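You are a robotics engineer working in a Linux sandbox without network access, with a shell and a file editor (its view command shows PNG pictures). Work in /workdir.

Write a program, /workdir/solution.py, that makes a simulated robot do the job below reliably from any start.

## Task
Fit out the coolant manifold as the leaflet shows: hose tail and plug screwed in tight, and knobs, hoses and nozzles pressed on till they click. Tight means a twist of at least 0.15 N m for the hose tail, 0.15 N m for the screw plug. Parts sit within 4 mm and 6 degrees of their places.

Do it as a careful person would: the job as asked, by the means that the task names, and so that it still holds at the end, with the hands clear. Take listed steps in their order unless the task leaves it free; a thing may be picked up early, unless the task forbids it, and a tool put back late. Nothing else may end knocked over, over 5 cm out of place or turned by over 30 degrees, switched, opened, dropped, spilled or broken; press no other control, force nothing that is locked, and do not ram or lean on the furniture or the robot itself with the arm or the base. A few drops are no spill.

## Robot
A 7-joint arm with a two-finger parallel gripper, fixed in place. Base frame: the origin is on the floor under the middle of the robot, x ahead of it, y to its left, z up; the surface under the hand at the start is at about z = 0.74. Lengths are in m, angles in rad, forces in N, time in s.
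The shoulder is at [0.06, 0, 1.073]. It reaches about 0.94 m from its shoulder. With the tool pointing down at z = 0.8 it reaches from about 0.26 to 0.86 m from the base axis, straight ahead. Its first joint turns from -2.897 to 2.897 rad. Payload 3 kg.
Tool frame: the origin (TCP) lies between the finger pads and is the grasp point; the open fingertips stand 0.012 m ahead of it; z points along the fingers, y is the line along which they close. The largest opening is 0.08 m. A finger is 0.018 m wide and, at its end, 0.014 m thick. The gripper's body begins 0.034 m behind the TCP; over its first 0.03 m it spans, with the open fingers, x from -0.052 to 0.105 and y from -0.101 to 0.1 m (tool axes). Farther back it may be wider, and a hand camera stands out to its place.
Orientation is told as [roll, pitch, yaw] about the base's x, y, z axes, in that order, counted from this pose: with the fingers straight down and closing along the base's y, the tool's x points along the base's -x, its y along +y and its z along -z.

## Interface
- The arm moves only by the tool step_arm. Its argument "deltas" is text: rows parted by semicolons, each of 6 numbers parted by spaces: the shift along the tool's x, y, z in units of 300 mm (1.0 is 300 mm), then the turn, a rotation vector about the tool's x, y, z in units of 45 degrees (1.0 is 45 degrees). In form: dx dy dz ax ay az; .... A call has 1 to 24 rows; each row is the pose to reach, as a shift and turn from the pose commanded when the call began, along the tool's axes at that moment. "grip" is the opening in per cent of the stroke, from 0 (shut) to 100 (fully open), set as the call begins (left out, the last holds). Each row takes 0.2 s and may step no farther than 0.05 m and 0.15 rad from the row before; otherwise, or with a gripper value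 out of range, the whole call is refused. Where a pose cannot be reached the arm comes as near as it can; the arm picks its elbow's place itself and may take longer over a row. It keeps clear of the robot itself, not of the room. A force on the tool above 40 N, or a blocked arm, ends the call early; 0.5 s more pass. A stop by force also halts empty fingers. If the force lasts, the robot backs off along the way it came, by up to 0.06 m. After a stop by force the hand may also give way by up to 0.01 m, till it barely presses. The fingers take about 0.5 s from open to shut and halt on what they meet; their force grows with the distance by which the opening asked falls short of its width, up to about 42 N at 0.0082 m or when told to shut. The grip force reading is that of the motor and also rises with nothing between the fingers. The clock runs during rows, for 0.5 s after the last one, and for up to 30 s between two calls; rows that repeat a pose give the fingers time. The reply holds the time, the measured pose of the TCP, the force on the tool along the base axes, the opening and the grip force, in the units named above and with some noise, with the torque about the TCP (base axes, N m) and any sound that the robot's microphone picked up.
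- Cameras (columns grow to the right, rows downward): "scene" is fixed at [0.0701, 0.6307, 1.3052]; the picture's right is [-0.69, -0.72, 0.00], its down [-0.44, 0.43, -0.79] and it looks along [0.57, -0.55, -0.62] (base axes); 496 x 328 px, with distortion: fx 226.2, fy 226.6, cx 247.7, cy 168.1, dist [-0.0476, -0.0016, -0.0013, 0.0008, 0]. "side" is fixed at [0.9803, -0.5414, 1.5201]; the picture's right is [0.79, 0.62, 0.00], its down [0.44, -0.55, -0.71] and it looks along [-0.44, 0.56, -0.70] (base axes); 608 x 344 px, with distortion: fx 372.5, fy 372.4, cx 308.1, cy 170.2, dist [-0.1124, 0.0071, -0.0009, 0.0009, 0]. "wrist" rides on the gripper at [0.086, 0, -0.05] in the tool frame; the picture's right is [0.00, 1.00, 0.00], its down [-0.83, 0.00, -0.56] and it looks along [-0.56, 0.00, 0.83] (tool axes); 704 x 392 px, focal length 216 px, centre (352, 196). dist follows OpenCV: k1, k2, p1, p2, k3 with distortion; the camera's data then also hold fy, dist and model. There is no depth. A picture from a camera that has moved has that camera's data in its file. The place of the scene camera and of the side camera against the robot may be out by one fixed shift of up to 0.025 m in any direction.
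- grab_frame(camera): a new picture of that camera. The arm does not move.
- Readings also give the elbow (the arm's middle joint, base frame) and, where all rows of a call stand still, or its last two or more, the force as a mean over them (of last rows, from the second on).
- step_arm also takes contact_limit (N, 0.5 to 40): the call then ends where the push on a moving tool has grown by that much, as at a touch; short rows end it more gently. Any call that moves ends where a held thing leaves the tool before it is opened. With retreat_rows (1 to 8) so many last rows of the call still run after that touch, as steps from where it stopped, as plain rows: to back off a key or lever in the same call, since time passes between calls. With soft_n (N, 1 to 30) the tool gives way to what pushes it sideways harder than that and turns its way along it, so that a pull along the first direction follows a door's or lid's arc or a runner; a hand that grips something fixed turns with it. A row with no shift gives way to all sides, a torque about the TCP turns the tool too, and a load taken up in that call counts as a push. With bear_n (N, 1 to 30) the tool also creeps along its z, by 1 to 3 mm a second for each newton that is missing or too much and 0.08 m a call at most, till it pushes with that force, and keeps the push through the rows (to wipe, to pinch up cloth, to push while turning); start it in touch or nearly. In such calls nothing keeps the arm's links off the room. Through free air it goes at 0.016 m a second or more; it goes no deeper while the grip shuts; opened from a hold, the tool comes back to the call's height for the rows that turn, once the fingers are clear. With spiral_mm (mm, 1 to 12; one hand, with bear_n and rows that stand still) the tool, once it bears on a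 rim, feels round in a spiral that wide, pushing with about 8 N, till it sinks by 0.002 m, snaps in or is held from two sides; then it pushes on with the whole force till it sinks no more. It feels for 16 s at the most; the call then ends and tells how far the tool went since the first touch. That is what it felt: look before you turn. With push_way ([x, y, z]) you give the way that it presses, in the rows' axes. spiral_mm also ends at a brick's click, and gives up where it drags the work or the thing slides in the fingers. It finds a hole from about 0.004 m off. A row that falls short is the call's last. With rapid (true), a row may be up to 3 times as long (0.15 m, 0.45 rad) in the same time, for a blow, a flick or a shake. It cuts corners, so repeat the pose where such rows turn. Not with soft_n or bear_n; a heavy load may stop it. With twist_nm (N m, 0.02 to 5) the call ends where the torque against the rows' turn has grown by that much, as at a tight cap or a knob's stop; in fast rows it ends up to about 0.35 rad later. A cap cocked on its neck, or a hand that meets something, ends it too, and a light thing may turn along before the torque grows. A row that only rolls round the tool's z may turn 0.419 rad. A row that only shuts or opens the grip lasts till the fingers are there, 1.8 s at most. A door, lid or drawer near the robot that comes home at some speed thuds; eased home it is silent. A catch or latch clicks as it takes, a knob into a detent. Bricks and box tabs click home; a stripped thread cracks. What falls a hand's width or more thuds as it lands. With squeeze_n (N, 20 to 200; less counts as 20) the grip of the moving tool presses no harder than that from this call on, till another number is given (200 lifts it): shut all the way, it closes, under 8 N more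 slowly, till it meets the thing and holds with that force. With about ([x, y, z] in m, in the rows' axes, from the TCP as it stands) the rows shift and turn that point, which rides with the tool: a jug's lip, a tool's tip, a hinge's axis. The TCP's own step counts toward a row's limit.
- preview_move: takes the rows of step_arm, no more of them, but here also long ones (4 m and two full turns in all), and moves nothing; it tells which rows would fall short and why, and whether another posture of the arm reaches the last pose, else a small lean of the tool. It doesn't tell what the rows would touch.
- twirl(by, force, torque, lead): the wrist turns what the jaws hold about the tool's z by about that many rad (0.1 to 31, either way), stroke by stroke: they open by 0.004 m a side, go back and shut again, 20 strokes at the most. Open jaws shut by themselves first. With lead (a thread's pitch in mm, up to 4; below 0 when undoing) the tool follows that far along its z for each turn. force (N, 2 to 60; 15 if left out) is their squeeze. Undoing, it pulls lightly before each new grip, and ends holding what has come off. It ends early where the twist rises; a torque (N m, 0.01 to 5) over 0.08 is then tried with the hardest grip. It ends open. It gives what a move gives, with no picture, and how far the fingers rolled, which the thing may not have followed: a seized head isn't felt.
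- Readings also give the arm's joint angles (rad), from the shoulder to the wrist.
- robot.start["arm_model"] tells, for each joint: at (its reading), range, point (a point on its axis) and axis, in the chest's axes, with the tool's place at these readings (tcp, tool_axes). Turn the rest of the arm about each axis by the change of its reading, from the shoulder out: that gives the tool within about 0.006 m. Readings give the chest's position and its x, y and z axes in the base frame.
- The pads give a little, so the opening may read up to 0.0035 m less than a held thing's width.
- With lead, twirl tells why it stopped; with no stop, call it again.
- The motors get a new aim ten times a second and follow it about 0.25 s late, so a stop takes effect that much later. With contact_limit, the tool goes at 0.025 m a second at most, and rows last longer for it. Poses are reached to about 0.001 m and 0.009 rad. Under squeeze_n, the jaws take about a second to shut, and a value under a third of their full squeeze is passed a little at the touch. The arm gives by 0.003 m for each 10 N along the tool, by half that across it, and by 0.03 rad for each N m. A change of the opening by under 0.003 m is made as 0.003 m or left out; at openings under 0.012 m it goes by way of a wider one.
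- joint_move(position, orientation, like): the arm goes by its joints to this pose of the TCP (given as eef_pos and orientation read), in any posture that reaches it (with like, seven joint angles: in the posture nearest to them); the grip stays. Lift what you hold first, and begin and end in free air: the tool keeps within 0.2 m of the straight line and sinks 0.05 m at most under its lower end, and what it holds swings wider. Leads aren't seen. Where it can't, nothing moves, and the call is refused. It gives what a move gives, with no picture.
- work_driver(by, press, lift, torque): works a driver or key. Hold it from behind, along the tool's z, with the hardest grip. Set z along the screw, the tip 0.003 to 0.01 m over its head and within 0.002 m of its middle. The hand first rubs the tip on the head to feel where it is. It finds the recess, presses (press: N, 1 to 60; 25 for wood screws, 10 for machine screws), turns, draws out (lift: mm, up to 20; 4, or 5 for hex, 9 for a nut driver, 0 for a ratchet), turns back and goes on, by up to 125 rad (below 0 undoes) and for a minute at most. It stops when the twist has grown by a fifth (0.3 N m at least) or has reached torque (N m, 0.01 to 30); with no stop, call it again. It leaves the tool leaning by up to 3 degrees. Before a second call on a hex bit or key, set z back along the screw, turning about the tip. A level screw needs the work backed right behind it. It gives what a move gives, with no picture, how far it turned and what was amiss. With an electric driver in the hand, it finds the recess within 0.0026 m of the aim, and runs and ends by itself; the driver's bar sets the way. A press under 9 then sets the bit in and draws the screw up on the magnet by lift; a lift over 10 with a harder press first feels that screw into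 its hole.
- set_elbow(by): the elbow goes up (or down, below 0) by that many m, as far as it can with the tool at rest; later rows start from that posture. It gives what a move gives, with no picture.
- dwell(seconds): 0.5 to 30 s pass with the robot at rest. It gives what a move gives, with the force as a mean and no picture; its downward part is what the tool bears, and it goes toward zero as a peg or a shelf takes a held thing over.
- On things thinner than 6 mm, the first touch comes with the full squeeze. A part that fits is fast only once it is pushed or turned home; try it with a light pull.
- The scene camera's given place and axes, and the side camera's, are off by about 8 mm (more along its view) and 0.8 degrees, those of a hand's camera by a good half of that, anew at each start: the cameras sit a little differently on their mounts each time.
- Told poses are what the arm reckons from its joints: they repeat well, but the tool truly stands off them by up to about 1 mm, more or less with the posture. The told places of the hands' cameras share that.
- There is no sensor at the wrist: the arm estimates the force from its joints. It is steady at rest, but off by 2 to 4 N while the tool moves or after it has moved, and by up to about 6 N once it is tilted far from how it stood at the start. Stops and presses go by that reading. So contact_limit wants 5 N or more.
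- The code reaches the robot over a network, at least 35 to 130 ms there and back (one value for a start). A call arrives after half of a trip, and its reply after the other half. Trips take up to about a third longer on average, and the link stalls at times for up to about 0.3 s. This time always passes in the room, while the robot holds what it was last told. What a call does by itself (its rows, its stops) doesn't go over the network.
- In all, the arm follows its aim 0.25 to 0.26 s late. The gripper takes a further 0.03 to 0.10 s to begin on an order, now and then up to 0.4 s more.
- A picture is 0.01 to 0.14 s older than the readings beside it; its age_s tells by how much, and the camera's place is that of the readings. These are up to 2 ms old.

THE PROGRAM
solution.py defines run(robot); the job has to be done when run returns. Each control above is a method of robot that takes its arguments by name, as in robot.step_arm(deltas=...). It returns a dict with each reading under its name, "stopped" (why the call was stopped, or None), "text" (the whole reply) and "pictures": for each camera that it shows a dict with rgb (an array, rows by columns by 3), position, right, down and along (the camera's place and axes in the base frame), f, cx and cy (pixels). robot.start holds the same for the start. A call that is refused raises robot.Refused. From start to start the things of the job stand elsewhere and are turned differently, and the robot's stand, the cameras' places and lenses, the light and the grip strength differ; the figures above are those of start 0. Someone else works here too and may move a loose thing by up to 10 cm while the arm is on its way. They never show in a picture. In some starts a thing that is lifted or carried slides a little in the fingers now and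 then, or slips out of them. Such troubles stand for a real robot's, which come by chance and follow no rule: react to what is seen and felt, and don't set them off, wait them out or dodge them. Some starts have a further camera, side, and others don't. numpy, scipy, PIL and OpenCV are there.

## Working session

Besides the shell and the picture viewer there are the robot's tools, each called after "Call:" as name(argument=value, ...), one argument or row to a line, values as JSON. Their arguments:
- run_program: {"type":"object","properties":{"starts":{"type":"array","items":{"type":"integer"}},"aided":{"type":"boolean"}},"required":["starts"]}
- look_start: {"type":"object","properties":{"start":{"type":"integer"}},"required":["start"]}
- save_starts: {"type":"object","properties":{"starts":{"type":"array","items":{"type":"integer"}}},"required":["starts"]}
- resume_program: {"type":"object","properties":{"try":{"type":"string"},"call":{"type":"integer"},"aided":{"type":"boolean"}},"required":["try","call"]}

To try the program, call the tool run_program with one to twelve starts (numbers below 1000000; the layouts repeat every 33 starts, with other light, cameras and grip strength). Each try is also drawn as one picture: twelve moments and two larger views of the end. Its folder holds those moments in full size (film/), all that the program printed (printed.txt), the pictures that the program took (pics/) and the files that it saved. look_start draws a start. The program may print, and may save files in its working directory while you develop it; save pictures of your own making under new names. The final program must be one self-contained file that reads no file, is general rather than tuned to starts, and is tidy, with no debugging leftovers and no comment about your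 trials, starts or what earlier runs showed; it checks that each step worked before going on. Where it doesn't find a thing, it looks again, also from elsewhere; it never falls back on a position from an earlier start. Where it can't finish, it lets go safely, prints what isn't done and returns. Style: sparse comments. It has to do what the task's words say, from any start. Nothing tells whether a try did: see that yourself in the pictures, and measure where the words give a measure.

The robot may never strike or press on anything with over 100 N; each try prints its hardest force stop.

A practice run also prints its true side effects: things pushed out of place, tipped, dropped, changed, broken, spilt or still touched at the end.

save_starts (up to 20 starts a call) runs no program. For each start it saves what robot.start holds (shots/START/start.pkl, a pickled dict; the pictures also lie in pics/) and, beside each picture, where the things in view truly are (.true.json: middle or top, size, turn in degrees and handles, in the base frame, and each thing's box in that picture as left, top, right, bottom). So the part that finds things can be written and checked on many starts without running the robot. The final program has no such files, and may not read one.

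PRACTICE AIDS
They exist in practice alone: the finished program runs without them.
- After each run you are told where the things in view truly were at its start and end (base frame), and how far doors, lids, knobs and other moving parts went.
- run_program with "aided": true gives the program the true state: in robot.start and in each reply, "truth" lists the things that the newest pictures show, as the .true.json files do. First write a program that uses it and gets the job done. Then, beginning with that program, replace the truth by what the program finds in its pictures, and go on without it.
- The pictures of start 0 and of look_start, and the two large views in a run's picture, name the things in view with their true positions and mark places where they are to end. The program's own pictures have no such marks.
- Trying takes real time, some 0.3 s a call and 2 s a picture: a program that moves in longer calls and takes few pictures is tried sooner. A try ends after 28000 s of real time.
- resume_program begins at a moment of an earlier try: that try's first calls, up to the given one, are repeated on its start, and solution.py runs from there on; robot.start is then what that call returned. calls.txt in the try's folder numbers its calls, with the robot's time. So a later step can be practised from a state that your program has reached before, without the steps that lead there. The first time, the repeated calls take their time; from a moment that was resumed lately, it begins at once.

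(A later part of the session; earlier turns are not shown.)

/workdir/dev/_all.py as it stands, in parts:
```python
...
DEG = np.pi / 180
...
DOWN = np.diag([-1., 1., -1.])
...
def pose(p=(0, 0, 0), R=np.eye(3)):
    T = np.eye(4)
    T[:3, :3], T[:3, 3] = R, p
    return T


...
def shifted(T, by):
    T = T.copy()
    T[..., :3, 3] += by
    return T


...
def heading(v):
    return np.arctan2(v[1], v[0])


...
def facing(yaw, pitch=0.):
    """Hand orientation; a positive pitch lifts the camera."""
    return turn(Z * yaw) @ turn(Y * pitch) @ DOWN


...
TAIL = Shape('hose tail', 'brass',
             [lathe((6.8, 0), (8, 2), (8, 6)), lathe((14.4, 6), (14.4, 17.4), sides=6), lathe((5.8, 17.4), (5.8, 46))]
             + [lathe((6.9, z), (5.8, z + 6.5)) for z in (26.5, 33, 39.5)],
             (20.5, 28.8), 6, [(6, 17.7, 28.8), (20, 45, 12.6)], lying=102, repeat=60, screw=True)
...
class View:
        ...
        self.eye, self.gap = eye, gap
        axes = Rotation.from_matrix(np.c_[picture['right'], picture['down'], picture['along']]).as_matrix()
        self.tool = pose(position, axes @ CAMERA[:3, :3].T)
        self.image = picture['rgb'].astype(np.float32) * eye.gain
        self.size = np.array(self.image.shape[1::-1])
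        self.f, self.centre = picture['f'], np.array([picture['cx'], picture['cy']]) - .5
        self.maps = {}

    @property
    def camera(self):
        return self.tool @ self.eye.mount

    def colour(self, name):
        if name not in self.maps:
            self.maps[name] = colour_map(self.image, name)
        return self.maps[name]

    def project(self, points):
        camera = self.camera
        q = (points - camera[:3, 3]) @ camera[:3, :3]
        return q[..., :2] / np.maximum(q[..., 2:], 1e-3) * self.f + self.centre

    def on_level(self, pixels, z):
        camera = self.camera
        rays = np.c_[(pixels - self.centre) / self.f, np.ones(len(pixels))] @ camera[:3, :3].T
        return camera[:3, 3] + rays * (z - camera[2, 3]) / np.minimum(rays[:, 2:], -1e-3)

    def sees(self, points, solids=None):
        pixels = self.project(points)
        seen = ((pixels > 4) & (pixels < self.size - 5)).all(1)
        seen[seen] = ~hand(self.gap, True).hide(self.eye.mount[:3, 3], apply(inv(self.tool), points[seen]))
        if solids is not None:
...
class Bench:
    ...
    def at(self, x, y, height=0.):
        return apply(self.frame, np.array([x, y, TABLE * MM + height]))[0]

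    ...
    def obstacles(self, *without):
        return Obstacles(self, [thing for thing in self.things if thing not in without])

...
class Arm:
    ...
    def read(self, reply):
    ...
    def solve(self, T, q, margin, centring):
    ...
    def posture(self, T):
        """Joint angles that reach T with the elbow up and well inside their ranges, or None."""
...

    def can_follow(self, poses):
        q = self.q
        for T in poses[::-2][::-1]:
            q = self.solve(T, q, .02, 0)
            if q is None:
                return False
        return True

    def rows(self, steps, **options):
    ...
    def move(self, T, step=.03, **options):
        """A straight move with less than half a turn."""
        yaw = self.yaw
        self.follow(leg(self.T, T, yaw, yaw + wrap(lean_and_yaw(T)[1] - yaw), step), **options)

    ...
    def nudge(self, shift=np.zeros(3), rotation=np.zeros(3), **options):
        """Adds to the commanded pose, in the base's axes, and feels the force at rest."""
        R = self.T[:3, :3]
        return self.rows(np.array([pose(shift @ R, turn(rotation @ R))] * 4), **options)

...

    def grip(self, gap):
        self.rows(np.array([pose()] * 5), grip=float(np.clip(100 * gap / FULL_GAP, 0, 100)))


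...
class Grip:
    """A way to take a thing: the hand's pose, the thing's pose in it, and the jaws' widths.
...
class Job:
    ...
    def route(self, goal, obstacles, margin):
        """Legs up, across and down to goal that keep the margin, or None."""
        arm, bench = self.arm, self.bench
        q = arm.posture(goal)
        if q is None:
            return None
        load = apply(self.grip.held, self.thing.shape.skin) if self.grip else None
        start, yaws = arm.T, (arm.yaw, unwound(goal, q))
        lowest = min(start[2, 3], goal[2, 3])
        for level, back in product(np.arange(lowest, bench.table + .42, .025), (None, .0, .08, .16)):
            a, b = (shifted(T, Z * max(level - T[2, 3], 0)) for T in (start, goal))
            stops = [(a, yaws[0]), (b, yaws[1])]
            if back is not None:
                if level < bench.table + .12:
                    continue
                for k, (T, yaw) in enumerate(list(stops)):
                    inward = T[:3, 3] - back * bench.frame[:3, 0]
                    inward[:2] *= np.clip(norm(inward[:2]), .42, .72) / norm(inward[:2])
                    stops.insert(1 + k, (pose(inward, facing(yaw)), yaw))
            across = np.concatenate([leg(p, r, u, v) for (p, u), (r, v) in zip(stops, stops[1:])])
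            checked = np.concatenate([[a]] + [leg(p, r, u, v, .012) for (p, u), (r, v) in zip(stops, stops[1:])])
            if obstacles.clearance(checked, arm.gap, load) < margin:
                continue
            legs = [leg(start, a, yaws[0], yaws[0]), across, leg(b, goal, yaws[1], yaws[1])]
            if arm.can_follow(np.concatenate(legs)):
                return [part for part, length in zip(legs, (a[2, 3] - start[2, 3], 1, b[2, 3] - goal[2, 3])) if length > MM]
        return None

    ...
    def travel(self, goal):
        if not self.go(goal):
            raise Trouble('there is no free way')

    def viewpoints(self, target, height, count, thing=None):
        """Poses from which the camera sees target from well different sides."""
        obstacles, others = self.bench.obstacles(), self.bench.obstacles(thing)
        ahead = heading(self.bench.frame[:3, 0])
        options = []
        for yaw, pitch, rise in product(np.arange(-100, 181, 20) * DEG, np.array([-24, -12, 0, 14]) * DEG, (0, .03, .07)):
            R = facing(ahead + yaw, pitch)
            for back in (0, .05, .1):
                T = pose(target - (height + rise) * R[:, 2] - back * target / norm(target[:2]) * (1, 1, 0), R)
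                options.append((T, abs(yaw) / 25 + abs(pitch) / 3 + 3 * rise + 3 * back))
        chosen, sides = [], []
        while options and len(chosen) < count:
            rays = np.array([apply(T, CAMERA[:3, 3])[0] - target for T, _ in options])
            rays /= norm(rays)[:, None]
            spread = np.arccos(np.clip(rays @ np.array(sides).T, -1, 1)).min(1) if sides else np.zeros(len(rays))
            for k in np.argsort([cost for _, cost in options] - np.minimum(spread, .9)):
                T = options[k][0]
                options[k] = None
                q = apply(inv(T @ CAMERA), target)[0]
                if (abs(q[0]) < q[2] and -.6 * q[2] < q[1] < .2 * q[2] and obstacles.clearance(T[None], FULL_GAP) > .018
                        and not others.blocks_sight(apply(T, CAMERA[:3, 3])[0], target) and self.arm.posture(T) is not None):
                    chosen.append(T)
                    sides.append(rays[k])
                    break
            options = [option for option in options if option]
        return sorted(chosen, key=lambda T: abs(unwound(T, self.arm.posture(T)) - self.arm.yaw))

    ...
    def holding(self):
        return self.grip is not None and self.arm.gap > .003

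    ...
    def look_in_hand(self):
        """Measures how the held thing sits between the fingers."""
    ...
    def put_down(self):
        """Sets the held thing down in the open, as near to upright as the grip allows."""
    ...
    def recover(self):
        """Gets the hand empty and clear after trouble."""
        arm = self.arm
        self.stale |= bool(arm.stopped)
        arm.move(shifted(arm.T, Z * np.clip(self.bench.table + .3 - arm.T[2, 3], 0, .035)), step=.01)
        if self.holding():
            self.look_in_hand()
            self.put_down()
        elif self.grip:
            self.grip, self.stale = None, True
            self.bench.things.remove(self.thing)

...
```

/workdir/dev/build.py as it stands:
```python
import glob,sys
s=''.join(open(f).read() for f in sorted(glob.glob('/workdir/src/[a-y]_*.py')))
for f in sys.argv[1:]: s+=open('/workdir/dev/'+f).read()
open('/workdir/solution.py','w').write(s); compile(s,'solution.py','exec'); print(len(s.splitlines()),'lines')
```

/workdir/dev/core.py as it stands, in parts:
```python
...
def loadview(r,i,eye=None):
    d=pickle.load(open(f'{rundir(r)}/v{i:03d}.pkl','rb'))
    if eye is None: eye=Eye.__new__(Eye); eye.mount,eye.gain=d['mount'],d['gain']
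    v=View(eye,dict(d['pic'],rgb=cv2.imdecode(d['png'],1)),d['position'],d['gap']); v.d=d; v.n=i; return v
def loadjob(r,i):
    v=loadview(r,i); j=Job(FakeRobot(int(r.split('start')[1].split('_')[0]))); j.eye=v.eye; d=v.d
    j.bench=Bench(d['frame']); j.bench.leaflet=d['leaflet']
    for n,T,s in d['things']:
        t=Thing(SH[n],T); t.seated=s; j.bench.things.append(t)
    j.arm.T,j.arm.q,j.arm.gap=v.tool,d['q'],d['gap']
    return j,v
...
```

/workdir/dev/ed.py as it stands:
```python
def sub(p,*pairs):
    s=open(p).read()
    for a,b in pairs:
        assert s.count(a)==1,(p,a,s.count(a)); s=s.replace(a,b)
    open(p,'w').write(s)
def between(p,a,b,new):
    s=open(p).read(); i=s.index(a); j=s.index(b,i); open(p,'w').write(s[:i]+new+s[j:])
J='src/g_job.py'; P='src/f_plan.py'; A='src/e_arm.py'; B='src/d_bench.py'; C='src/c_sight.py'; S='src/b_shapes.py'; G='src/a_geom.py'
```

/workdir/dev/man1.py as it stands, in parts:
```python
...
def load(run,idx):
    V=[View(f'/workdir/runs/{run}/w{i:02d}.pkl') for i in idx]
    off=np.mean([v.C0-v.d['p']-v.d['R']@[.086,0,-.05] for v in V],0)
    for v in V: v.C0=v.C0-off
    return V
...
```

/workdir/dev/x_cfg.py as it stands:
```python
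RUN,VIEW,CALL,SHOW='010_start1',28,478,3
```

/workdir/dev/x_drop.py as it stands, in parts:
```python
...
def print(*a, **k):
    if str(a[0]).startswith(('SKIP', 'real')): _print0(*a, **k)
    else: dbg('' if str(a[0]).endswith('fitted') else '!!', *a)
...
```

```bash
cd /workdir; wc runs/019_start33/log.txt; grep -v '^ *$' runs/019_start33/log.txt | cut -c1-220 | head -120
```

```text
 137 1845 9582 runs/019_start33/log.txt
[5] calib 0.97 [ 0.6581 -0.0027  0.767 ] 0.54 eye [-1.3  2.9 -4. ] [0.49 0.14 0.18] cpu 0.2
[5] leaflet [ 0.1751 -0.0018] 3.4
[23] calib 0.95 [ 0.6578 -0.0008  0.77  ] -0.04 eye [ 2.1  3.6 -7.2] [ 0.38 -0.09  0.59] cpu 0.6
[23] leaflet [ 0.1761 -0.0021] 3.5
[23] found 10 of 11 cpu 8.9 views 10 missing ['hose tail']
[49] leaflet [ 0.1767 -0.0023] 3.4
[49] found 11 of 11 cpu 11.2 views 23 missing []
[49]   truth hose tail [116. -10. -19.] tilt 102
[68] calib 0.93 [ 0.658  -0.0008  0.7706] -0.06 eye [ 2.2  3.3 -7.7] [ 0.25 -0.13  0.67] cpu 1.8
[68] leaflet [ 0.1764 -0.0026] 3.4
[68]    long hose at [0.706  0.2988 0.8389] tilt 0.0 head 0 | err [ 1.  -1.2 -1.1] tilt 0 yaw -90.0
[68]    medium hose at [0.706  0.3638 0.8191] tilt 0.0 head -0 | err [ 1.  -1.2 -0.9] tilt 0 yaw -90.0
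[68]    short hose at [0.7059 0.234  0.7992] tilt 0.0 head -0 | err [ 0.9 -1.  -0.8] tilt 0 yaw -90.0
[68]    flat nozzle at [0.6308 0.2991 0.7885] tilt 0.0 head -2 | err [-0.2 -0.9 -0.5] tilt 0 yaw -90.0
[68]    knob at [ 0.6543 -0.2507  0.7715] tilt 0.0 head 0 | err [-0.7 -0.7 -1.5] tilt 0 yaw -91.0
[68]    plug at [ 0.5586 -0.4154  0.7473] tilt 0.0 head 0 | err [-0.4 -1.4 -1.7] tilt 0 yaw 88.0
[68]    round nozzle at [0.6607 0.2409 0.786 ] tilt 0.0 head -0 | err [ 0.7 -1.1 -1. ] tilt 0 yaw -101.0
[68]    knob at [ 0.6806 -0.3321  0.7714] tilt 0.0 head 0 | err [-0.4 -1.1 -1.6] tilt 0 yaw -89.0
[68]    bent nozzle at [0.631  0.3571 0.7854] tilt 0.0 head -1 | err [ 0.  -0.9 -0.6] tilt 0 yaw -90.0
[68]    knob at [ 0.63   -0.3657  0.7718] tilt 0.0 head 0 | err [-1.  -0.7 -1.2] tilt 0 yaw -90.0
[68]    hose tail at [ 0.7739 -0.012   0.7494] tilt 103.3 head 143 | err [-0.1 -1.  -1.6] tilt 102 yaw -126.0
[68] setup cpu 29 real 119
[72] locate hose tail at [ 0.7742 -0.0113  0.7495] tilt 102.4 head 144 | err [ 0.2 -0.3 -1.5] tilt 102 yaw -126.0 v [33, 34]
[72] pick [ 0.7815 -0.0166  0.7576] yaw 144 pitch 17 roll -0 w 28.8 open 41.8 foot [11.8  0.   7. ] axis [-85.   0.] merit 104 
[85]   inhand v36 [142 175] foot [11.1 -0.2  7.2] axis [-85.   0.] gap 27.8  err [-0.  -0.5 -1.7] tilt 102 yaw -126.0
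[85] put_down pitch 17.5 64 | ledge 17.5 44
[90]   inhand v37 [156 174] foot [10.4 -0.2  7.7] axis [-85.  -0.] gap 27.8  err [-0.2 -0.9 -1.9] tilt 102 yaw -6.0
[98]   feel 4.5 n=7 0.1,0.1,2.5:0,1,0 0.1,0.0,-0.3:0,1,0 0.3,0.2,-2.5:1,-0,0
[106]   feel 4.5 n=8 0.3,-0.6,3.7:0,-0,0 0.3,-0.2,3.7:1,-2,3 0.3,-0.2,3.7:2,0,6
[109]   released hose tail at [ 0.4991 -0.0506  0.7515] tilt 102.0 head -96 | err [  1.1  -0.6 -26.5] tilt 102 yaw -6.0 cpu 8
[114] locate hose tail at [ 0.4998 -0.0503  0.7504] tilt 101.1 head -96 | err [ 0.8 -0.3 -0.6] tilt 102 yaw -6.0 v [38, 39]
[114] pick [ 0.4982 -0.0671  0.7567] yaw 84 pitch -26 roll 0 w 12.6 open 25.6 foot [-34.6  -0.   19.1] axis [75.  0.] merit 154 
[127]   inhand v41 [41 70] foot [-33.6  -0.   20.7] axis [71.1 -0.1] gap 11.8  err [ 0.1 -1.3 -1. ] tilt 102 yaw -6.0
[127] put_down pitch 70.0 121 | ledge 70.0 101
[129]   inhand v42 [ 1 71] foot [-33.6  -0.   20.7] axis [71.1 -0.1] gap 11.8  err [ 1.  -1.1  2. ] tilt 6 yaw -6.0
[138]   feel 4.5 n=8 0.1,-0.3,-0.3:-1,0,0 0.0,-0.3,-2.3:-1,0,0 0.0,-0.1,-3.6:-1,0,7
[138]   feel 4.5 n=0 
[141]   released hose tail at [ 0.4982 -0.0506  0.7616] tilt 0.0 head -96 | err [  1.2  -0.6 -23.4] tilt 6 yaw -6.0 cpu 1
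[147] locate hose tail at [ 0.4975 -0.047   0.763 ] tilt 0.0 head 26 | err [ 0.5  0.  -0. ] tilt 0 yaw -6.0 v [43, 44]
[147] pick [ 0.4975 -0.047   0.7605] yaw 26 pitch -0 roll -0 w 28.8 open 41.8 foot [-0.   0.  20.5] axis [-0.  0.] merit 32 
[163]   inhand v46 [182 194] foot [-1.1 -0.3 21.8] axis [-0. -0.] gap 27.8  err [ 1.8  0.4 -1.8] tilt 0 yaw -6.0
[165] DROP hose tail row 6 of 13 [-64.  48.  70.]
[167] !! forced drop
[167] RECOVER [0.5937 0.0469 0.8806] yaw 66 pitch -0 roll -0 gap 0.0 stale False
[187] leaflet [ 0.1763 -0.0033] 3.6
[187] found 11 of 11 cpu 10.4 views 55 missing []
[187]   truth hose tail [-132.   45.  -20.] tilt 102
[191] locate hose tail at [0.5258 0.0435 0.7501] tilt 102.6 head 114 | err [-0.2 -0.5 -0.9] tilt 102 yaw 25.0 v [56, 57]
[191] pick [0.5173 0.0622 0.7556] yaw 114 pitch 48 roll -0 w 12.6 open 25.6 foot [28.6 -0.  32. ] axis [-55.   0.] merit 136 
[207]   inhand v59 [157 178] foot [29.  -0.2 32.2] axis [-55.  -0.] gap 11.8  err [ 0.5 -0.1 -1.5] tilt 102 yaw 25.0
[207] put_down pitch -47.5 115 | ledge -55.0 103
[209]   inhand v60 [136 179] foot [29.  -0.2 32.3] axis [-55.  -0.] gap 11.8  err [ 0.2  0.7 -1. ] tilt 7 yaw -25.0
[218]   feel 4.5 n=8 -0.8,-0.1,0.8:0,-1,0 -0.1,-0.3,-1.8:0,-1,0 -0.1,-0.2,-4.2:0,-1,1
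[222]   feel 4.5 n=4 0.2,-0.1,5.3:-0,-2,1 0.2,-0.1,4.9:-0,-2,4 0.1,-0.3,4.9:-0,-2,8
[225]   released hose tail at [0.4995 0.0485 0.7616] tilt 0.0 head 68 | err [  1.5   0.5 -26.4] tilt 7 yaw -25.0 cpu 1
[231] !! the hose tail cannot be looked at
[231] RECOVER [0.4964 0.0417 0.822 ] yaw 66 pitch -48 roll -0 gap 79.7 stale False
[237] !! the hose tail cannot be looked at
[237] RECOVER [0.4962 0.0424 0.8568] yaw 66 pitch -48 roll -0 gap 79.7 stale False
[243] !! the hose tail cannot be looked at
[243] RECOVER [0.4961 0.0421 0.8917] yaw 66 pitch -48 roll -0 gap 79.7 stale False
[249] !! the hose tail cannot be looked at
[249] RECOVER [0.4967 0.0419 0.9269] yaw 66 pitch -48 roll -0 gap 79.7 stale False
[250] !! SKIP ['hose tail']
[255] !! the plug cannot be looked at
[255] RECOVER [0.4967 0.0425 0.9622] yaw 66 pitch -47 roll 0 gap 79.7 stale False
[256] !! the arm fell short
[256] RECOVER [0.4963 0.0435 0.9721] yaw 66 pitch -48 roll -0 gap 79.7 stale False
[257] !! the arm fell short
[257] RECOVER [0.4961 0.0446 0.9805] yaw 65 pitch -47 roll -0 gap 79.7 stale False
[258] !! the arm fell short
[258] RECOVER [0.4954 0.0459 0.9879] yaw 65 pitch -48 roll -1 gap 79.7 stale False
[259] !! the arm fell short
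[259] RECOVER [0.4944 0.0473 0.9951] yaw 65 pitch -48 roll -1 gap 79.7 stale False
[260] !! the arm fell short
[260] RECOVER [0.4943 0.0483 1.0021] yaw 65 pitch -48 roll -1 gap 79.7 stale False
[261] !! the arm fell short
[261] RECOVER [0.4937 0.0497 1.0104] yaw 64 pitch -48 roll -2 gap 79.7 stale False
[262] !! the arm fell short
[262] RECOVER [0.4934 0.0512 1.0183] yaw 64 pitch -48 roll -2 gap 79.7 stale False
[268] !! the plug cannot be looked at
[268] RECOVER [0.4932 0.0522 1.0246] yaw 64 pitch -48 roll -2 gap 79.7 stale False
[274] !! the plug cannot be looked at
[274] RECOVER [0.4928 0.0533 1.0305] yaw 64 pitch -48 roll -3 gap 79.7 stale False
[280] !! the plug cannot be looked at
[280] RECOVER [0.4926 0.0541 1.0367] yaw 64 pitch -49 roll -3 gap 79.7 stale False
[286] !! the plug cannot be looked at
[286] RECOVER [0.4914 0.054  1.0382] yaw 64 pitch -49 roll -3 gap 79.7 stale False
[292] !! the plug cannot be looked at
[292] RECOVER [0.4914 0.054  1.0382] yaw 64 pitch -49 roll -3 gap 79.7 stale False
[298] !! the plug cannot be looked at
[298] RECOVER [0.4915 0.0545 1.039 ] yaw 64 pitch -49 roll -3 gap 79.7 stale False
[304] !! the plug cannot be looked at
[304] RECOVER [0.4915 0.0545 1.039 ] yaw 64 pitch -49 roll -3 gap 79.7 stale False
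[310] !! the plug cannot be looked at
[310] RECOVER [0.4915 0.0545 1.039 ] yaw 64 pitch -49 roll -3 gap 79.7 stale False
[311] !! SKIP ['plug']
[316] !! the knob cannot be looked at
[316] RECOVER [0.4915 0.0545 1.039 ] yaw 64 pitch -49 roll -3 gap 79.7 stale False
[322] !! the knob cannot be looked at
[322] RECOVER [0.4915 0.0545 1.039 ] yaw 64 pitch -49 roll -3 gap 79.7 stale False
[328] !! the knob cannot be looked at
[328] RECOVER [0.4915 0.0545 1.039 ] yaw 64 pitch -49 roll -3 gap 79.7 stale False
[334] !! the knob cannot be looked at
[334] RECOVER [0.4915 0.0545 1.039 ] yaw 64 pitch -49 roll -3 gap 79.7 stale False
[340] !! the knob cannot be looked at
[340] RECOVER [0.4915 0.0545 1.039 ] yaw 64 pitch -49 roll -3 gap 79.7 stale False
[346] !! the knob cannot be looked at
[346] RECOVER [0.4915 0.0545 1.039 ] yaw 64 pitch -49 roll -3 gap 79.7 stale False
[352] !! the knob cannot be looked at
[352] RECOVER [0.4915 0.0545 1.039 ] yaw 64 pitch -49 roll -3 gap 79.7 stale False
[358] !! the knob cannot be looked at
[358] RECOVER [0.4915 0.0545 1.039 ] yaw 64 pitch -49 roll -3 gap 79.7 stale False
[364] !! the knob cannot be looked at
[364] RECOVER [0.4915 0.0545 1.039 ] yaw 64 pitch -49 roll -3 gap 79.7 stale False
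[365] !! SKIP ['knob', 'knob', 'knob']
[370] !! the short hose cannot be looked at
[370] RECOVER [0.4915 0.0545 1.039 ] yaw 64 pitch -49 roll -3 gap 79.7 stale False
[376] !! the medium hose cannot be looked at
[376] RECOVER [0.4915 0.0545 1.039 ] yaw 64 pitch -49 roll -3 gap 79.7 stale False
```

```bash
cd /workdir; cat dev/core.py; cat dev/res.py dev/x_resume.py; sed -n 205,235p runs/019_start33/calls.txt | cut -c1-200; python3 - <<'E'
import pickle,numpy as np
np.set_printoptions(suppress=True,precision=3)
for n in (57,58,59,60):
    s=pickle.load(open('runs/019_start33/v%03d.pkl'%n,'rb')); print(n,s['call'],s['q'],s['position'])
s=pickle.load(open('runs/019_start33/setup.pkl','rb')); print(np.array(s['model']['range']))
E
```

```text
import glob, pickle, json, sys, time
_ns={}
exec(compile(''.join(open(f).read() for f in sorted(glob.glob('/workdir/src/[a-y]_*.py'))),'/workdir/dev/_all.py','exec'),globals())
open('/workdir/dev/_all.py','w').write(''.join(open(f).read() for f in sorted(glob.glob('/workdir/src/[a-y]_*.py'))))
np.set_printoptions(suppress=True,precision=4,linewidth=200)
def true_frame(s):
    T={}
    for f in glob.glob(f'/workdir/shots/{s}/pics/*.true.json'):
        for t in json.load(open(f))['things']: T[t['name']]=t
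    f=T['flat nozzle']; R=turn(Z*np.radians(f['yaw']+90)); c=np.array(f['centre'])+R@[.0265,-.3,0]; c[2]=.772
    return pose(c,R)
def sheet(ims,out,W=1800):
    rows=[];cur=[];w=0
    for im in ims:
        if w+im.shape[1]>W and cur: rows.append(cur);cur=[];w=0
        cur.append(im); w+=im.shape[1]+4
    rows.append(cur); W=max(sum(i.shape[1]+4 for i in r) for r in rows)
    M=np.zeros((sum(max(i.shape[0] for i in r)+4 for r in rows),W,3),np.uint8); y=0
    for r in rows:
        x=0
        for i in r: M[y:y+i.shape[0],x:x+i.shape[1]]=i; x+=i.shape[1]+4
        y+=max(i.shape[0] for i in r)+4
    cv2.imwrite(out,M)
def draw(v,groups,T,sc=3,pad=14,solids=None,gamma=.75,label=''):
    P,g,off,clear=v.measure(groups,T,2,solids)
    if len(P)==0: return np.zeros((10,10,3),np.uint8)
    pts=v.project(P); lo=np.maximum(pts.min(0).astype(int)-pad,0); hi=pts.max(0).astype(int)+pad
    im=(255*np.clip(v.image/255,0,1)**gamma)[lo[1]:hi[1],lo[0]:hi[0],::-1].astype(np.uint8)
    im=cv2.resize(im,None,fx=sc,fy=sc,interpolation=cv2.INTER_CUBIC)
    for p,o,c in zip(pts,off,clear):
        q=((p-lo+.5)*sc-.5).round().astype(int)
        im[max(q[1]-1,0):q[1]+1,max(q[0]-1,0):q[0]+1]=(0,255,0) if c and abs(o)<1.1 else (255,0,255)
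    im=im[::-1,::-1].copy(); cv2.putText(im,label,(2,12),0,.4,(0,255,255)); return im
SH={s.name:s for s in (TAIL,PLUG,KNOB,SHORT,MEDIUM,LONG,ROUND,FLAT,BENT)}
class FakeRobot:
    def __init__(s,n): s.start=pickle.load(open(f'/workdir/shots/{n%33 if n%33<20 else 0}/start.pkl','rb'))
def rundir(r): return r if r.startswith('/') else f'/workdir/runs/{r}'
def loadview(r,i,eye=None):
    d=pickle.load(open(f'{rundir(r)}/v{i:03d}.pkl','rb'))
    if eye is None: eye=Eye.__new__(Eye); eye.mount,eye.gain=d['mount'],d['gain']
    v=View(eye,dict(d['pic'],rgb=cv2.imdecode(d['png'],1)),d['position'],d['gap']); v.d=d; v.n=i; return v
def loadjob(r,i):
    v=loadview(r,i); j=Job(FakeRobot(int(r.split('start')[1].split('_')[0]))); j.eye=v.eye; d=v.d
    j.bench=Bench(d['frame']); j.bench.leaflet=d['leaflet']
    for n,T,s in d['things']:
        t=Thing(SH[n],T); t.seated=s; j.bench.things.append(t)
    j.arm.T,j.arm.q,j.arm.gap=v.tool,d['q'],d['gap']
    return j,v
def lastview(r): return len(glob.glob(rundir(r)+'/v*.pkl'))-1
def truth_of(s):
    out={}
    for f in glob.glob(f'/workdir/shots/{s}/pics/*.true.json'):
        for t in json.load(open(f))['things']: out[(t['name'],tuple(np.round(t['centre'],2)))]=t
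    return list(out.values())
def truth_bench(s,rng):
    b=Bench(true_frame(s)); L=truth_of(s); F=b.frame; TN={'tap knob':'knob','screw plug':'plug'}
    lf=[t for t in L if t['name']=='leaflet']
    if lf:
        t=lf[0]; R=turn(Z*np.radians(t['yaw']+90)); c=np.array(t['centre'])+R@[-.05,0,0]; c[2]=.74; b.leaflet=pose(c,R)
    for t in L:
        sh=SH.get(TN.get(t['name'],t['name']))
        if not sh: continue
        c=np.array(t['centre']); R=F[:3,:3]
        if t['tilt']>170: R=turn(X*np.pi)
        elif t['tilt']>30: R=turn(Z*rng.uniform(0,6.3))@turn(Y*sh.lying)@turn(Z*30*DEG)
        b.things.append(Thing(sh,pose(c-R@sh.middle,R)))
    return b
# usage: res.py RUN VIEW [SHOW] [extra file]  -> builds solution.py; prints call number to resume from
import sys,pickle,subprocess
run,view=sys.argv[1],int(sys.argv[2]); show=int(sys.argv[3]) if len(sys.argv)>3 else 3
call=pickle.load(open(f'/workdir/runs/{run}/v{view:03d}.pkl','rb'))['call']
open('/workdir/dev/x_cfg.py','w').write(f'RUN,VIEW,CALL,SHOW={run!r},{view},{call},{show}\n')
subprocess.run(['python3','/workdir/dev/build.py','hook.py','x_cfg.py','x_resume.py']+sys.argv[4:]); print('call',call)
def run(robot):
    import os
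    LOG['show'] = SHOW
    D = '/workdir/runs/' + RUN
    d = pickle.load(open(D + '/v%03d.pkl' % VIEW, 'rb'))
    st = pickle.load(open('/workdir/shots/%d/start.pkl' % (int(RUN.split('start')[1]) % 33), 'rb'))
    if os.path.exists(D + '/setup.pkl'): st['arm_model'] = pickle.load(open(D + '/setup.pkl', 'rb'))['model']
    spy = Spy(robot); spy.start = st; LOG['calls'] = CALL
    job = Job(spy); job.eye.mount, job.eye.gain = d['mount'], d['gain']
    job.arm.read(spy.dwell(seconds=.5))
    SH = {s.shape.name: s.shape for s in STEPS}
    job.bench = Bench(d['frame']); job.bench.leaflet = d['leaflet']
    for n, T, s in d['things']:
        t = Thing(SH[n], T); t.seated = s; job.bench.things.append(t)
    job.todo = [s for s in STEPS if not any(t.seated and t.shape is s.shape and norm(t.T[:3, 3] - apply(job.bench.frame, np.array(s.foot) * MM)[0]) < .02 for t in job.bench.things)]
    job.set_up = lambda: None
    try: MAIN(job)
    except Exception: traceback.print_exc(file=__import__('sys').stdout)
    print('real %.0f s, %d calls, %d views' % (time.time() - LOG['t0'], LOG['calls'], LOG['n']))
def MAIN(job): job.work()
205 419.8 s step_arm
206 421.8 s step_arm
207 421.9 s grab_frame
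208 427.5 s step_arm
209 427.5 s grab_frame
210 428.9 s step_arm
211 430.3 s step_arm
212 431.7 s step_arm
213 433.0 s step_arm
214 434.4 s step_arm
215 435.7 s step_arm
216 437.1 s step_arm
217 438.4 s step_arm
218 439.8 s step_arm
219 441.1 s step_arm
220 442.5 s step_arm
221 443.8 s step_arm
222 445.2 s step_arm
223 446.5 s step_arm
224 448.3 s step_arm
225 450.3 s step_arm
226 452.5 s step_arm
227 453.7 s set_elbow
228 456.6 s set_elbow
229 459.4 s set_elbow
230 462.8 s set_elbow
231 465.5 s set_elbow
232 470.5 s step_arm
233 471.6 s set_elbow
234 473.9 s set_elbow
235 476.8 s set_elbow
57 191 [-0.4    0.234  0.456  2.505 -0.246  0.431 -1.826] [0.526 0.043 0.843]
58 194 [ 0.229  0.398  0.117  2.4   -1.368  0.899 -0.454] [0.518 0.062 0.802]
59 207 [ 0.202  0.447  0.14   2.382 -1.412  0.901 -0.417] [0.518 0.062 0.785]
60 209 [-1.084  0.915  0.674  2.218 -2.304 -0.41   0.593] [0.495 0.042 0.807]
[[-2.862  2.862]
 [-1.728  1.728]
 [-2.862  2.862]
 [ 0.105  3.037]
 [-2.862  2.862]
 [-0.576  3.124]
 [-3.648  2.077]]
```

```bash
cd /workdir; grep -E '!!|DROP|truth|fitted|found|sits' runs/019_start37/log.txt | cut -c1-170
```

```text
[23] found 11 of 11 cpu 14.7 views 10 missing []
[23]   truth hose tail [-116.    8.  -18.] tilt 102
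[96] DROP hose tail row 1 of 14 [-186.   26.   24.]
[98] !! forced drop
[118] found 11 of 11 cpu 12.3 views 37 missing []
[118]   truth hose tail [-237.    1.   -8.] tilt 0
[136] !! the arm was stopped: stopped in row 10: the held thing left the tool; the commanded pose is now the measured one
[156] found 11 of 11 cpu 17.7 views 50 missing []
[156]   truth hose tail [-171.  -13.  -20.] tilt 102
[217] !! the hose tail has slid in the fingers
[285] sits True 0.91 off [ 0.3 -0.   0.2] hose tail at [0.4567 0.6154 0.788 ] tilt 1.0 head -49 | err [-0.3  0.4 -1. ] tilt 0 yaw 41.0
[285]  hose tail fitted
[303] DROP plug row 13 of 16 [  -1. -112.   44.]
[305] !! forced drop
[326] found 10 of 10 cpu 15.3 views 82 missing []
[376] sits True 1.00 off [-0.3  0.   0.2] plug at [0.6154 0.4569 0.774 ] tilt 2.2 head 120 | err [ 0.4 -0.1 -1. ] tilt 0 yaw 178.0
[376]  plug fitted
[398] DROP knob row 2 of 14 [ -26. -211.   62.]
[400] !! forced drop
[420] found 9 of 9 cpu 15.3 views 102 missing []
[472] sits True 0.96 off [-0.3  0.1  0.7] knob at [0.4823 0.5603 0.7885] tilt 0.5 head -30 | err [ 0.3  0.3 -0.5] tilt 0 yaw -71.0
[472]  knob fitted
[494] DROP knob row 6 of 9 [-21. -29.  52.]
[496] !! forced drop
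[516] found 8 of 8 cpu 13.1 views 122 missing []
[516]   truth knob [-72. -95. -22.] tilt 180
[566] sits True 0.98 off [-0.3  0.1  0.7] knob at [0.5213 0.5214 0.7886] tilt 0.2 head 75 | err [ 0.3  0.4 -0.4] tilt 0 yaw 32.0
[566]  knob fitted
[573] !! something has been moved
[593] found 7 of 7 cpu 12.7 views 141 missing []
[593]   truth knob [-110.  -30.  -22.] tilt 180
[683] DROP knob row 5 of 11 [-100.  -36.   40.]
[685] !! forced drop
[705] found 7 of 7 cpu 12.5 views 164 missing []
[705]   truth knob [-161.  -20.  -22.] tilt 0
[764] sits True 0.99 off [-0.3  0.2  0.2] knob at [0.5602 0.4826 0.7881] tilt 0.5 head 75 | err [ 0.2  0.6 -0.9] tilt 0 yaw 105.0
[764]  knob fitted
[784] DROP short hose row 15 of 18 [21. 54. 96.]
[786] !! forced drop
[806] found 6 of 6 cpu 12.0 views 184 missing []
[806]   truth short hose [-180.  166.  -19.] tilt 91
[829] DROP long hose row 6 of 12 [ 30.  63. 162.]
[831] !! forced drop
[851] found 6 of 6 cpu 9.8 views 197 missing []
[851]   truth short hose [-180.  166.  -19.] tilt 91
[872] DROP medium hose row 20 of 25 [  6.  -0. 160.]
[874] !! forced drop
[894] found 5 of 6 cpu 7.4 views 210 missing ['medium hose']
[921] found 5 of 6 cpu 7.8 views 223 missing ['medium hose']
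[932] found 5 of 6 cpu 7.4 views 228 missing ['medium hose']
[932]   truth medium hose [-2.  0. 37.] tilt 100
[932]   truth short hose [-180.  166.  -19.] tilt 91
[992] sits True 0.88 off [-0.6  0.   0.7] long hose at [0.5892 0.5112 0.8556] tilt 0.0 head 45 | err [ 0.2  0.2 -0.4] tilt 0 yaw 11.0
[992]  long hose fitted
[1053] DROP short hose row 5 of 22 [-189.   13.  146.]
[1055] !! forced drop
[1075] found 4 of 5 cpu 5.5 views 253 missing ['medium hose']
[1102] found 4 of 5 cpu 4.8 views 266 missing ['medium hose']
[1113] found 4 of 5 cpu 6.5 views 271 missing ['medium hose']
[1113]   truth medium hose [-2.  0. 37.] tilt 100
[1139] !! the short hose stayed behind
[1203] sits True 0.90 off [-0.3 -0.2  0.6] short hose at [0.5115 0.5893 0.8154] tilt 0.1 head 45 | err [ 0.5  0.3 -0.6] tilt 0 yaw 119.0
[1203]  short hose fitted
[1203] !! the medium hose was not found
[1223] found 4 of 4 cpu 4.6 views 291 missing []
[1223]   truth medium hose [-2.  0. 37.] tilt 100
[1330] DROP medium hose row 15 of 25 [-56.   3. 161.]
[1332] !! forced drop
[1353] found 4 of 4 cpu 4.6 views 314 missing []
[1353]   truth medium hose [-71.  33.   0.] tilt 69
[1455] sits True 0.95 off [-0.4 -0.3  0.4] medium hose at [0.5505 0.5503 0.8353] tilt 0.3 head 60 | err [ 0.5  0.3 -0.7] tilt 0 yaw 162.0
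[1455]  medium hose fitted
[1476] DROP round nozzle row 0 of 12 [ -1. 229.  67.]
[1478] !! forced drop
[1499] found 3 of 3 cpu 4.4 views 339 missing []
[1557] sits True 0.92 off [-0.1 -0.1  0.1] round nozzle at [0.5116 0.5892 0.8621] tilt 0.3 head 75 | err [ 0.6  0.2 -0.9] tilt 0 yaw 23.0
[1557]  round nozzle fitted
[1579] DROP flat nozzle row 7 of 17 [-70. 165. 138.]
[1581] !! forced drop
[1602] found 1 of 2 cpu 2.2 views 359 missing ['flat nozzle']
[1629] found 2 of 2 cpu 3.3 views 372 missing []
[1629]   truth flat nozzle [-81. 296. -14.] tilt 79
[1639] !! the flat nozzle has shifted
[1737] !! the arm was stopped: stopped in row 5: the held thing left the tool; the commanded pose is now the measured one
[1758] found 2 of 2 cpu 2.5 views 398 missing []
[1758]   truth flat nozzle [-202.  -80.  -22.] tilt 102
[1851] sits True 0.97 off [-0.4 -0.2  0.5] flat nozzle at [0.5504 0.5501 0.9045] tilt 0.2 head 45 | err [ 0.4  0.1 -0.5] tilt 0 yaw -45.0
[1851]  flat nozzle fitted
[1869] !! the arm was stopped: stopped in row 8: the held thing left the tool; the commanded pose is now the measured one
[1890] found 1 of 1 cpu 1.1 views 423 missing []
[1890]   truth bent nozzle [-194.  115.  -21.] tilt 103
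[1979] sits True 0.99 off [ 0.4  0.2 -0.2] bent nozzle at [0.5942 0.5067 0.9409] tilt 0.8 head 45 | err [ 0.2  0.7 -1.1] tilt 0 yaw -45.0
[1979]  bent nozzle fitted
[1987] !! real 3011 s, 1987 calls, 439 views, left 0
```

```bash
cd /workdir; cat > /tmp/t1.py <<'E'
exec(open('dev/core.py').read())
j,v=loadjob('019_start33',59); v2=loadview('019_start33',60)
arm=j.arm; goal=v2.tool
print('nominal',arm.posture(goal),'actual',v2.d['q'])
t=[t for t in j.bench.things if t.shape is TAIL][0]; j.thing=t; j.grip=Grip(v.tool,v.d['held'],.012,.02,0)
ob=j.bench.obstacles(t)
legs=j.route(goal,ob,.014)
q=arm.q
for T in np.concatenate(legs):
    q=arm.solve(T,q,.02,0); print(T[:3,3],np.round(np.arcsin(T[2,0])/DEG),q)
E
OMP_NUM_THREADS=1 python3 /tmp/t1.py; sed -n 1,40p runs/019_start33/printed.txt | cut -c1-200
```

```text
nominal [-0.2814  0.3086  0.1886  2.5422  1.6047  0.7214 -2.7429] actual [-1.084  0.915  0.674  2.218 -2.304 -0.41   0.593]
[0.5165 0.0608 0.786 ] 44.0 [ 0.1687  0.4174  0.1343  2.409  -1.4379  0.8096 -0.3711]
[0.5153 0.0598 0.7872] 39.0 [ 0.1355  0.3926  0.1267  2.4316 -1.4653  0.7182 -0.3249]
[0.5142 0.0588 0.7883] 35.0 [ 0.1023  0.3725  0.1173  2.4502 -1.4959  0.6261 -0.277 ]
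[0.5131 0.0579 0.7894] 30.0 [ 0.069   0.3575  0.1064  2.4644 -1.5304  0.5335 -0.2264]
[0.5119 0.0569 0.7905] 25.0 [ 0.0358  0.3479  0.0944  2.4737 -1.57    0.4409 -0.1718]
[0.5108 0.0559 0.7917] 20.0 [ 0.0026  0.3439  0.0821  2.4775 -1.6163  0.3485 -0.1111]
[0.5097 0.0549 0.7928] 15.0 [-0.0311  0.346   0.0706  2.475  -1.6724  0.257  -0.0406]
[0.5086 0.0539 0.7939] 10.0 [-0.0668  0.3542  0.0626  2.4645 -1.7443  0.1672  0.0461]
[0.5074 0.0529 0.795 ] 5.0 [-0.1107  0.369   0.0662  2.4435 -1.8432  0.0817  0.1608]
[0.5063 0.0519 0.7962] -0.0 [-0.1846  0.3911  0.1064  2.4097 -1.9839  0.0087  0.3164]
[0.5052 0.051  0.7973] -5.0 [-0.3228  0.4222  0.2186  2.3719 -2.1482 -0.0384  0.4864]
[0.504  0.05   0.7984] -10.0 [-0.5019  0.4662  0.371   2.3457 -2.2758 -0.0641  0.6044]
[0.5029 0.049  0.7995] -15.0 [-0.6685  0.5225  0.5054  2.3293 -2.352  -0.0848  0.6623]
[0.5018 0.048  0.8006] -20.0 [-0.8026  0.5863  0.6033  2.3163 -2.3937 -0.1092  0.6843]
[0.5007 0.047  0.8018] -25.0 [-0.9045  0.6524  0.6676  2.3032 -2.4144 -0.14    0.6883]
[0.4995 0.046  0.8029] -30.0 [-0.9799  0.7172  0.7056  2.2882 -2.4221 -0.1781  0.6849]
[0.4984 0.0451 0.804 ] -35.0 [-1.0342  0.7785  0.7243  2.2706 -2.4217 -0.2233  0.6799]
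[0.4973 0.0441 0.8052] -39.0 [-1.0719  0.8355  0.7291  2.2503 -2.4159 -0.2751  0.6766]
[0.4961 0.0431 0.8063] -44.0 [-1.0964  0.8882  0.724   2.2272 -2.4069 -0.3326  0.6769]
[0.495  0.0421 0.8074] -48.0 [-1.1105  0.9372  0.7123  2.2015 -2.3965 -0.3948  0.6822]
[250] SKIP ['hose tail']
[311] SKIP ['plug']
[365] SKIP ['knob', 'knob', 'knob']
[419] SKIP ['short hose', 'medium hose', 'long hose']
Traceback (most recent call last):
  File "solution.py", line 1788, in run
    try: phase()
         ~~~~~^^
  File "solution.py", line 1691, in withdraw
    self.travel(pose(self.bench.at(-.18, 0, .3), facing(heading(self.bench.frame[:3, 0]))))
    ~~~~~~~~~~~^^^^^^^^^^^^^^^^^^^^^^^^^^^^^^^^^^^^^^^^^^^^^^^^^^^^^^^^^^^^^^^^^^^^^^^^^^^^
  File "solution.py", line 1121, in travel
    raise Trouble('there is no free way')
<run_path>.Trouble: there is no free way
[423] real 1021 s, 423 calls, 61 views, left 0
```

```bash
cd /workdir; cp -r src /tmp/src_v2; python3 - <<'E'
exec(open('dev/ed.py').read())
sub(A,('''    def can_follow(self, poses):
        q = self.q
        for T in poses[::-2][::-1]:
            q = self.solve(T, q, .02, 0)
            if q is None:
                return False
        return True
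''','''    def can_follow(self, poses, end):
        """Whether the arm gets along poses to about posture end without flipping its wrist."""
        q, straightest = self.q, min(self.q[5], end[5], .25) - .1
        for T in poses[::-2][::-1]:
            q = self.solve(T, q, .02, 0)
            if q is None or q[5] < straightest:
                return False
        return True
'''),('''    def grip(self, gap):''','''    def rearrange(self, T):
        """Goes to T by the joints, into the usual posture."""
        orientation = Rotation.from_matrix(T[:3, :3] @ DOWN).as_euler('xyz')
        self.read(self.robot.joint_move(position=list(T[:3, 3]), orientation=list(orientation), like=list(self.posture(T))))

    def grip(self, gap):'''))
sub(J,('arm.can_follow(np.concatenate(legs))','arm.can_follow(np.concatenate(legs), q)'),
('''    def viewpoints(self''','''    @property
    def home(self):
        return pose(self.bench.at(-.18, 0, .3), facing(heading(self.bench.frame[:3, 0])))

    def untangle(self):
        """Frees an arm that has got into a posture from which no route leads home."""
        arm, home = self.arm, self.home
        if self.route(home, self.bench.obstacles(self.thing if self.grip else None), -1):
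            return
        for _ in range(12):
            if arm.T[2, 3] < home[2, 3] and not arm.stopped:
                arm.nudge(.04 * Z)
        if arm.T[2, 3] > home[2, 3] - .08:
            arm.rearrange(home)

    def viewpoints(self'''),
('''        if self.holding():
            self.look_in_hand()
            self.put_down()''','''        self.untangle()
        if self.holding():
            self.look_in_hand()
            self.put_down()'''),
('''        arm.move(shifted(arm.T, Z * np.clip(self.bench.table + .3 - arm.T[2, 3], 0, .035)), step=.01)
''','''        for _ in range(3):
            if arm.T[2, 3] < self.home[2, 3]:
                arm.nudge(.012 * Z)
'''),
('''            self.travel(pose(self.bench.at(-.18, 0, .3), facing(heading(self.bench.frame[:3, 0]))))''','''            self.travel(self.home)'''))
E
cat dev/kin.py; cat dev/kdbg.py | head -30
```

```text
"""Kinematic stand-in: planning and routing only."""
import sys; sys.path.insert(0,'/workdir/dev')
from core import *
LF=pickle.load(open('/workdir/dev/leaflets.pkl','rb'))
class Kin:
    class Refused(Exception): pass
    def __init__(s,n):
        s.start=FakeRobot(n).start; s.arm=Arm(s); s.q=s.arm.q.copy(); s.T=s.arm.T.copy(); s.gap=.08; s.calls=0; s.short=0; s.watch=None
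    def reply(s):
        s.calls+=1
        R,p=np.eye(3),np.zeros(3)
        for i in range(3):
            K=s.arm.spins[i]; a=(s.q-s.arm.at)[i]; piv=R@s.arm.pivots[i]+p; R=R@(np.eye(3)+np.sin(a)*K+(1-np.cos(a))*K@K); p=piv-R@s.arm.pivots[i]
        return {'eef_pos':s.T[:3,3],'orientation':Rotation.from_matrix(s.T[:3,:3]@DOWN).as_euler('xyz'),'joint angles':s.q,'ft_force':[0,0,0],'ft_torque':[0,0,0],'finger_gap':s.gap,'stopped':None,'grip_force':0,'elbow':R@s.arm.pivots[3]+p}
    def step_arm(s,deltas,grip=None,**k):
        rows=np.array([[float(x) for x in r.split()] for r in deltas.split(';')]); T0=s.T.copy(); assert len(rows)<=24
        if grip is not None: s.gap=max(grip*.0008,s.block() if grip==0 else 0)
        for r in rows:
            T=T0@pose(r[:3]*.3,turn(r[3:]*np.pi/4))
            assert norm(T[:3,3]-s.T[:3,3])<.05 and norm(turn_of(T[:3,:3]@s.T[:3,:3].T))<.15
            q=s.arm.solve(T,s.q,.0,0)
            if q is None: s.short+=1; break
            s.q,s.T=q,T
            if s.watch: s.watch(T,s.gap)
        return s.reply()
    def set_elbow(s,by):
        for _ in range(20):
            _,J=s.arm.forward(s.q); n=np.linalg.svd(J)[2][-1]; n=n*np.sign(n[2])
            q=s.arm.solve(s.T,s.q-n*np.clip(s.q[2],-.1,.1),0,0)
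            if q is not None: s.q=q
        return s.reply()
def make(s,rng,edit=None):
    r=Kin(s); j=Job(r); b=j.bench=truth_bench(s,rng); b.leaflet=b.frame@LF[s]; h=heading(b.frame[:3,0]); log=j.log=[]
    def pt(T): l,y=lean_and_yaw(T); return '%.0f/%.0f'%(wrap(y-h)/DEG,np.arcsin(T[2,0])/DEG)
    j.set_up=lambda:None; j.look=lambda:None; j.confirm=lambda v:None; j.look_in_hand=lambda:None
    j.locate=lambda th:j.inspect(th)
    b.refine=lambda sh,T,v,*a,**k:(T,np.array([[100,100]]))
    r.block=lambda:j.cur.width-.001
    _pick=j.take
    def pick(th,g,v): j.cur=g; log.append('%s%.0f[%.0f w%.0f %s%s]'%(th.shape.name[:2] if th.shape is not TAIL else 'T',tilt_of(th.T)/DEG,g.merit,g.width/MM,pt(g.T),'R'*g.rough)); _pick(th,g,v)
    j.take=pick
    def feel(goal,point,limit,*a,**k):
        if j.placing:
            T=j.arm.T; goal=shifted(T,-Z*(apply(T@j.grip.held,j.thing.shape.hull)[:,2].min()-b.support(apply(T@j.grip.held,j.thing.shape.middle))[0]))
        j.arm.move(goal); j.arm.clicks+=1; return np.zeros(3)
    j.feel_down=feel; j.feel_round=lambda *a:None; j.placing=False
    _pd=j.put_down
    def pd(*a):
        j.placing=True; th=j.thing
        try: _pd(*a)
        finally: j.placing=False
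        log.append('(%s%s)'%(pt(j.arm.T),'L'*int(th.T[2,3]>b.table+.02 and tilt_of(th.T)<.1)))
    j.put_down=pd
    def twirl(**k): o=r.reply(); o['stopped']='twist'; return o
    r.twirl=twirl
    def sits(th,seat): th.T=seat.copy(); j.inspect(th); return True
    j.sits_at=sits
    j.survey=lambda:None; j.review=lambda:None
    return j,r
import os
def drop(j,rng,name):
    b=j.bench; th=[t for t in b.things if t.shape.name.startswith(name)][0]; sh=th.shape; ob=b.obstacles(th)
    for _ in range(999):
        R=turn(Z*rng.uniform(0,6.3))@turn(Y*sh.lying)@turn(Z*(rng.choice([0,np.pi])+np.pi/2*(sh is BENT) if sh.keyed else 0))
        if sh is BENT: R=turn(Z*rng.uniform(0,6.3))@turn(Y*sh.lying)@turn(Z*rng.choice([0,np.pi]))
        T=b.laid(sh,R,b.at(rng.uniform(-.2,float(os.environ.get('XMAX',.12))),rng.uniform(-.3,.3)))
        P=apply(T,sh.skin)
        if ob.height_over(P+.004*Z).min()>.003 and ob.tree.query(P)[0].min()>.003 and T[2,3]<b.table+.03: break
    th.T=T; j.log.append('T@%s'%(apply(inv(b.frame),th.middle)[0,:2]/MM).round())
    for st in list(j.todo):
        if st.shape is sh: break
        t=[t for t in b.things if t.shape is st.shape and not t.seated and t is not th][0]; t.T=j.seat_of(st); t.seated=True; j.todo.remove(st)
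    j.todo=j.todo[:1]
    if sh is KNOB: b.things=[t for t in b.things if t.shape is not KNOB or t is th]
if __name__=='__main__':
    import io,contextlib
    for s in map(int,sys.argv[2:]):
        rng=np.random.default_rng(int(sys.argv[1])+s); j,r=make(s,rng); t=time.time(); os.environ.get('DROP') and drop(j,rng,os.environ['DROP']); o=io.StringIO()
        with contextlib.redirect_stdout(o):
            try: j.work()
            except Exception as e: import traceback; traceback.print_exc(file=o)
        bad=[l for l in o.getvalue().splitlines() if not l.endswith('fitted')]
        print(s,'left',len(j.todo),'calls',r.calls,'short',r.short,'%.0fs'%(time.time()-t),' '.join(x for x in j.log if x[0] in 'Tp' or os.environ.get('DROP') or 'R' in x),sorted(set(bad)),flush=True)
import sys,os; sys.path.insert(0,'/workdir/dev')
from kin import *
import traceback
s=int(sys.argv[2]); rng=np.random.default_rng(int(sys.argv[1])+s); j,r=make(s,rng); os.environ.get('DROP') and drop(j,rng,os.environ['DROP'])
try:
    while j.todo: j.attempt(); print(j.log[-3:], j.arm.q.round(2))
except Trouble: traceback.print_exc(limit=-5); print(j.log[-3:], j.arm.q.round(2), j.arm.T[:3,3], j.arm.low, j.arm.high)
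```

```bash
cd /workdir; export OMP_NUM_THREADS=1; (timeout 560 python3 dev/kin.py 0 0 1 2 3 4 5 6 7 8 9 > /tmp/k1.txt 2>&1 &) ; timeout 560 python3 dev/kin.py 0 10 11 12 13 15 16 17 18 19 > /tmp/k2.txt 2>&1; sleep 20; cat /tmp/k1.txt /tmp/k2.txt | cut -c1-260
```

```text
0 left 0 calls 234 short 0 12s T102[117 w29 50/-22] T0[32 w29 -80/-0] pl0[32 w26 0/0] []
1 left 0 calls 232 short 0 18s T102[150 w13 -40/-27] T0[32 w29 -98/0] pl0[32 w26 0/0] []
2 left 0 calls 234 short 0 11s T102[129 w13 -86/-22] T0[32 w29 -66/0] pl0[32 w26 0/0] []
3 left 0 calls 246 short 0 14s T102[107 w29 -14/-8] T102[152 w13 157/-27] T0[32 w29 -83/0] pl0[32 w26 0/0] []
4 left 0 calls 232 short 0 21s T102[130 w29 115/-32] T0[32 w29 17/-0] pl0[32 w26 0/0] []
5 left 0 calls 266 short 0 19s T102[134 w13 111/-22] T0[32 w29 -66/0] pl180[76 w26 -135/50] pl90[145 w26 29/45] pl0[32 w26 -114/-0] []
6 left 0 calls 229 short 0 19s T102[152 w13 -31/-27] T0[32 w29 -69/0] pl0[32 w26 -45/0] []
7 left 0 calls 244 short 0 22s T102[84 w29 1/-17] T102[154 w13 84/-27] T0[32 w29 -58/0] pl0[32 w26 0/0] []
8 left 0 calls 247 short 0 19s T102[95 w29 -104/13] T102[154 w13 67/-27] T0[32 w29 -75/0] pl0[32 w26 60/0] []
9 left 0 calls 249 short 0 22s T102[28 w48 -175/5R] T102[152 w13 174/-27] T0[32 w29 -66/0] pl0[32 w26 -30/0] []
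10 left 0 calls 263 short 0 43s T102[108 w29 165/-2] T102[152 w13 36/-27] T0[32 w29 -91/0] pl0[150 w26 75/15] pl0[32 w26 -69/0] []
11 left 0 calls 261 short 0 18s T102[108 w29 -179/-2] T102[152 w13 84/-27] T0[32 w29 -66/0] pl0[168 w26 -180/5] pl0[32 w26 -98/-0] []
12 left 0 calls 250 short 0 22s T102[29 w48 0/0R] T102[152 w13 37/-27] T0[32 w29 -66/0] pl0[32 w26 45/0] []
13 left 0 calls 248 short 0 19s T102[100 w29 -95/-8] T102[154 w13 157/-27] T0[32 w29 -91/0] pl0[32 w26 -75/0] []
15 left 0 calls 249 short 0 19s T102[82 w29 -154/32] T102[154 w13 162/-27] T0[32 w29 -91/0] pl0[32 w26 0/0] []
16 left 0 calls 258 short 0 22s T102[108 w29 -20/-2] T102[152 w13 67/-27] T0[32 w29 -83/0] pl0[32 w26 0/0] []
17 left 0 calls 233 short 0 11s T102[121 w29 125/-32] T0[32 w29 -84/0] pl0[32 w26 30/0] []
18 left 0 calls 233 short 0 14s T102[141 w13 -81/-27] T0[32 w29 -113/0] pl0[32 w26 0/0] []
19 left 0 calls 236 short 0 12s T102[143 w13 -28/-27] T0[32 w29 -66/0] pl0[32 w26 0/0] []
```

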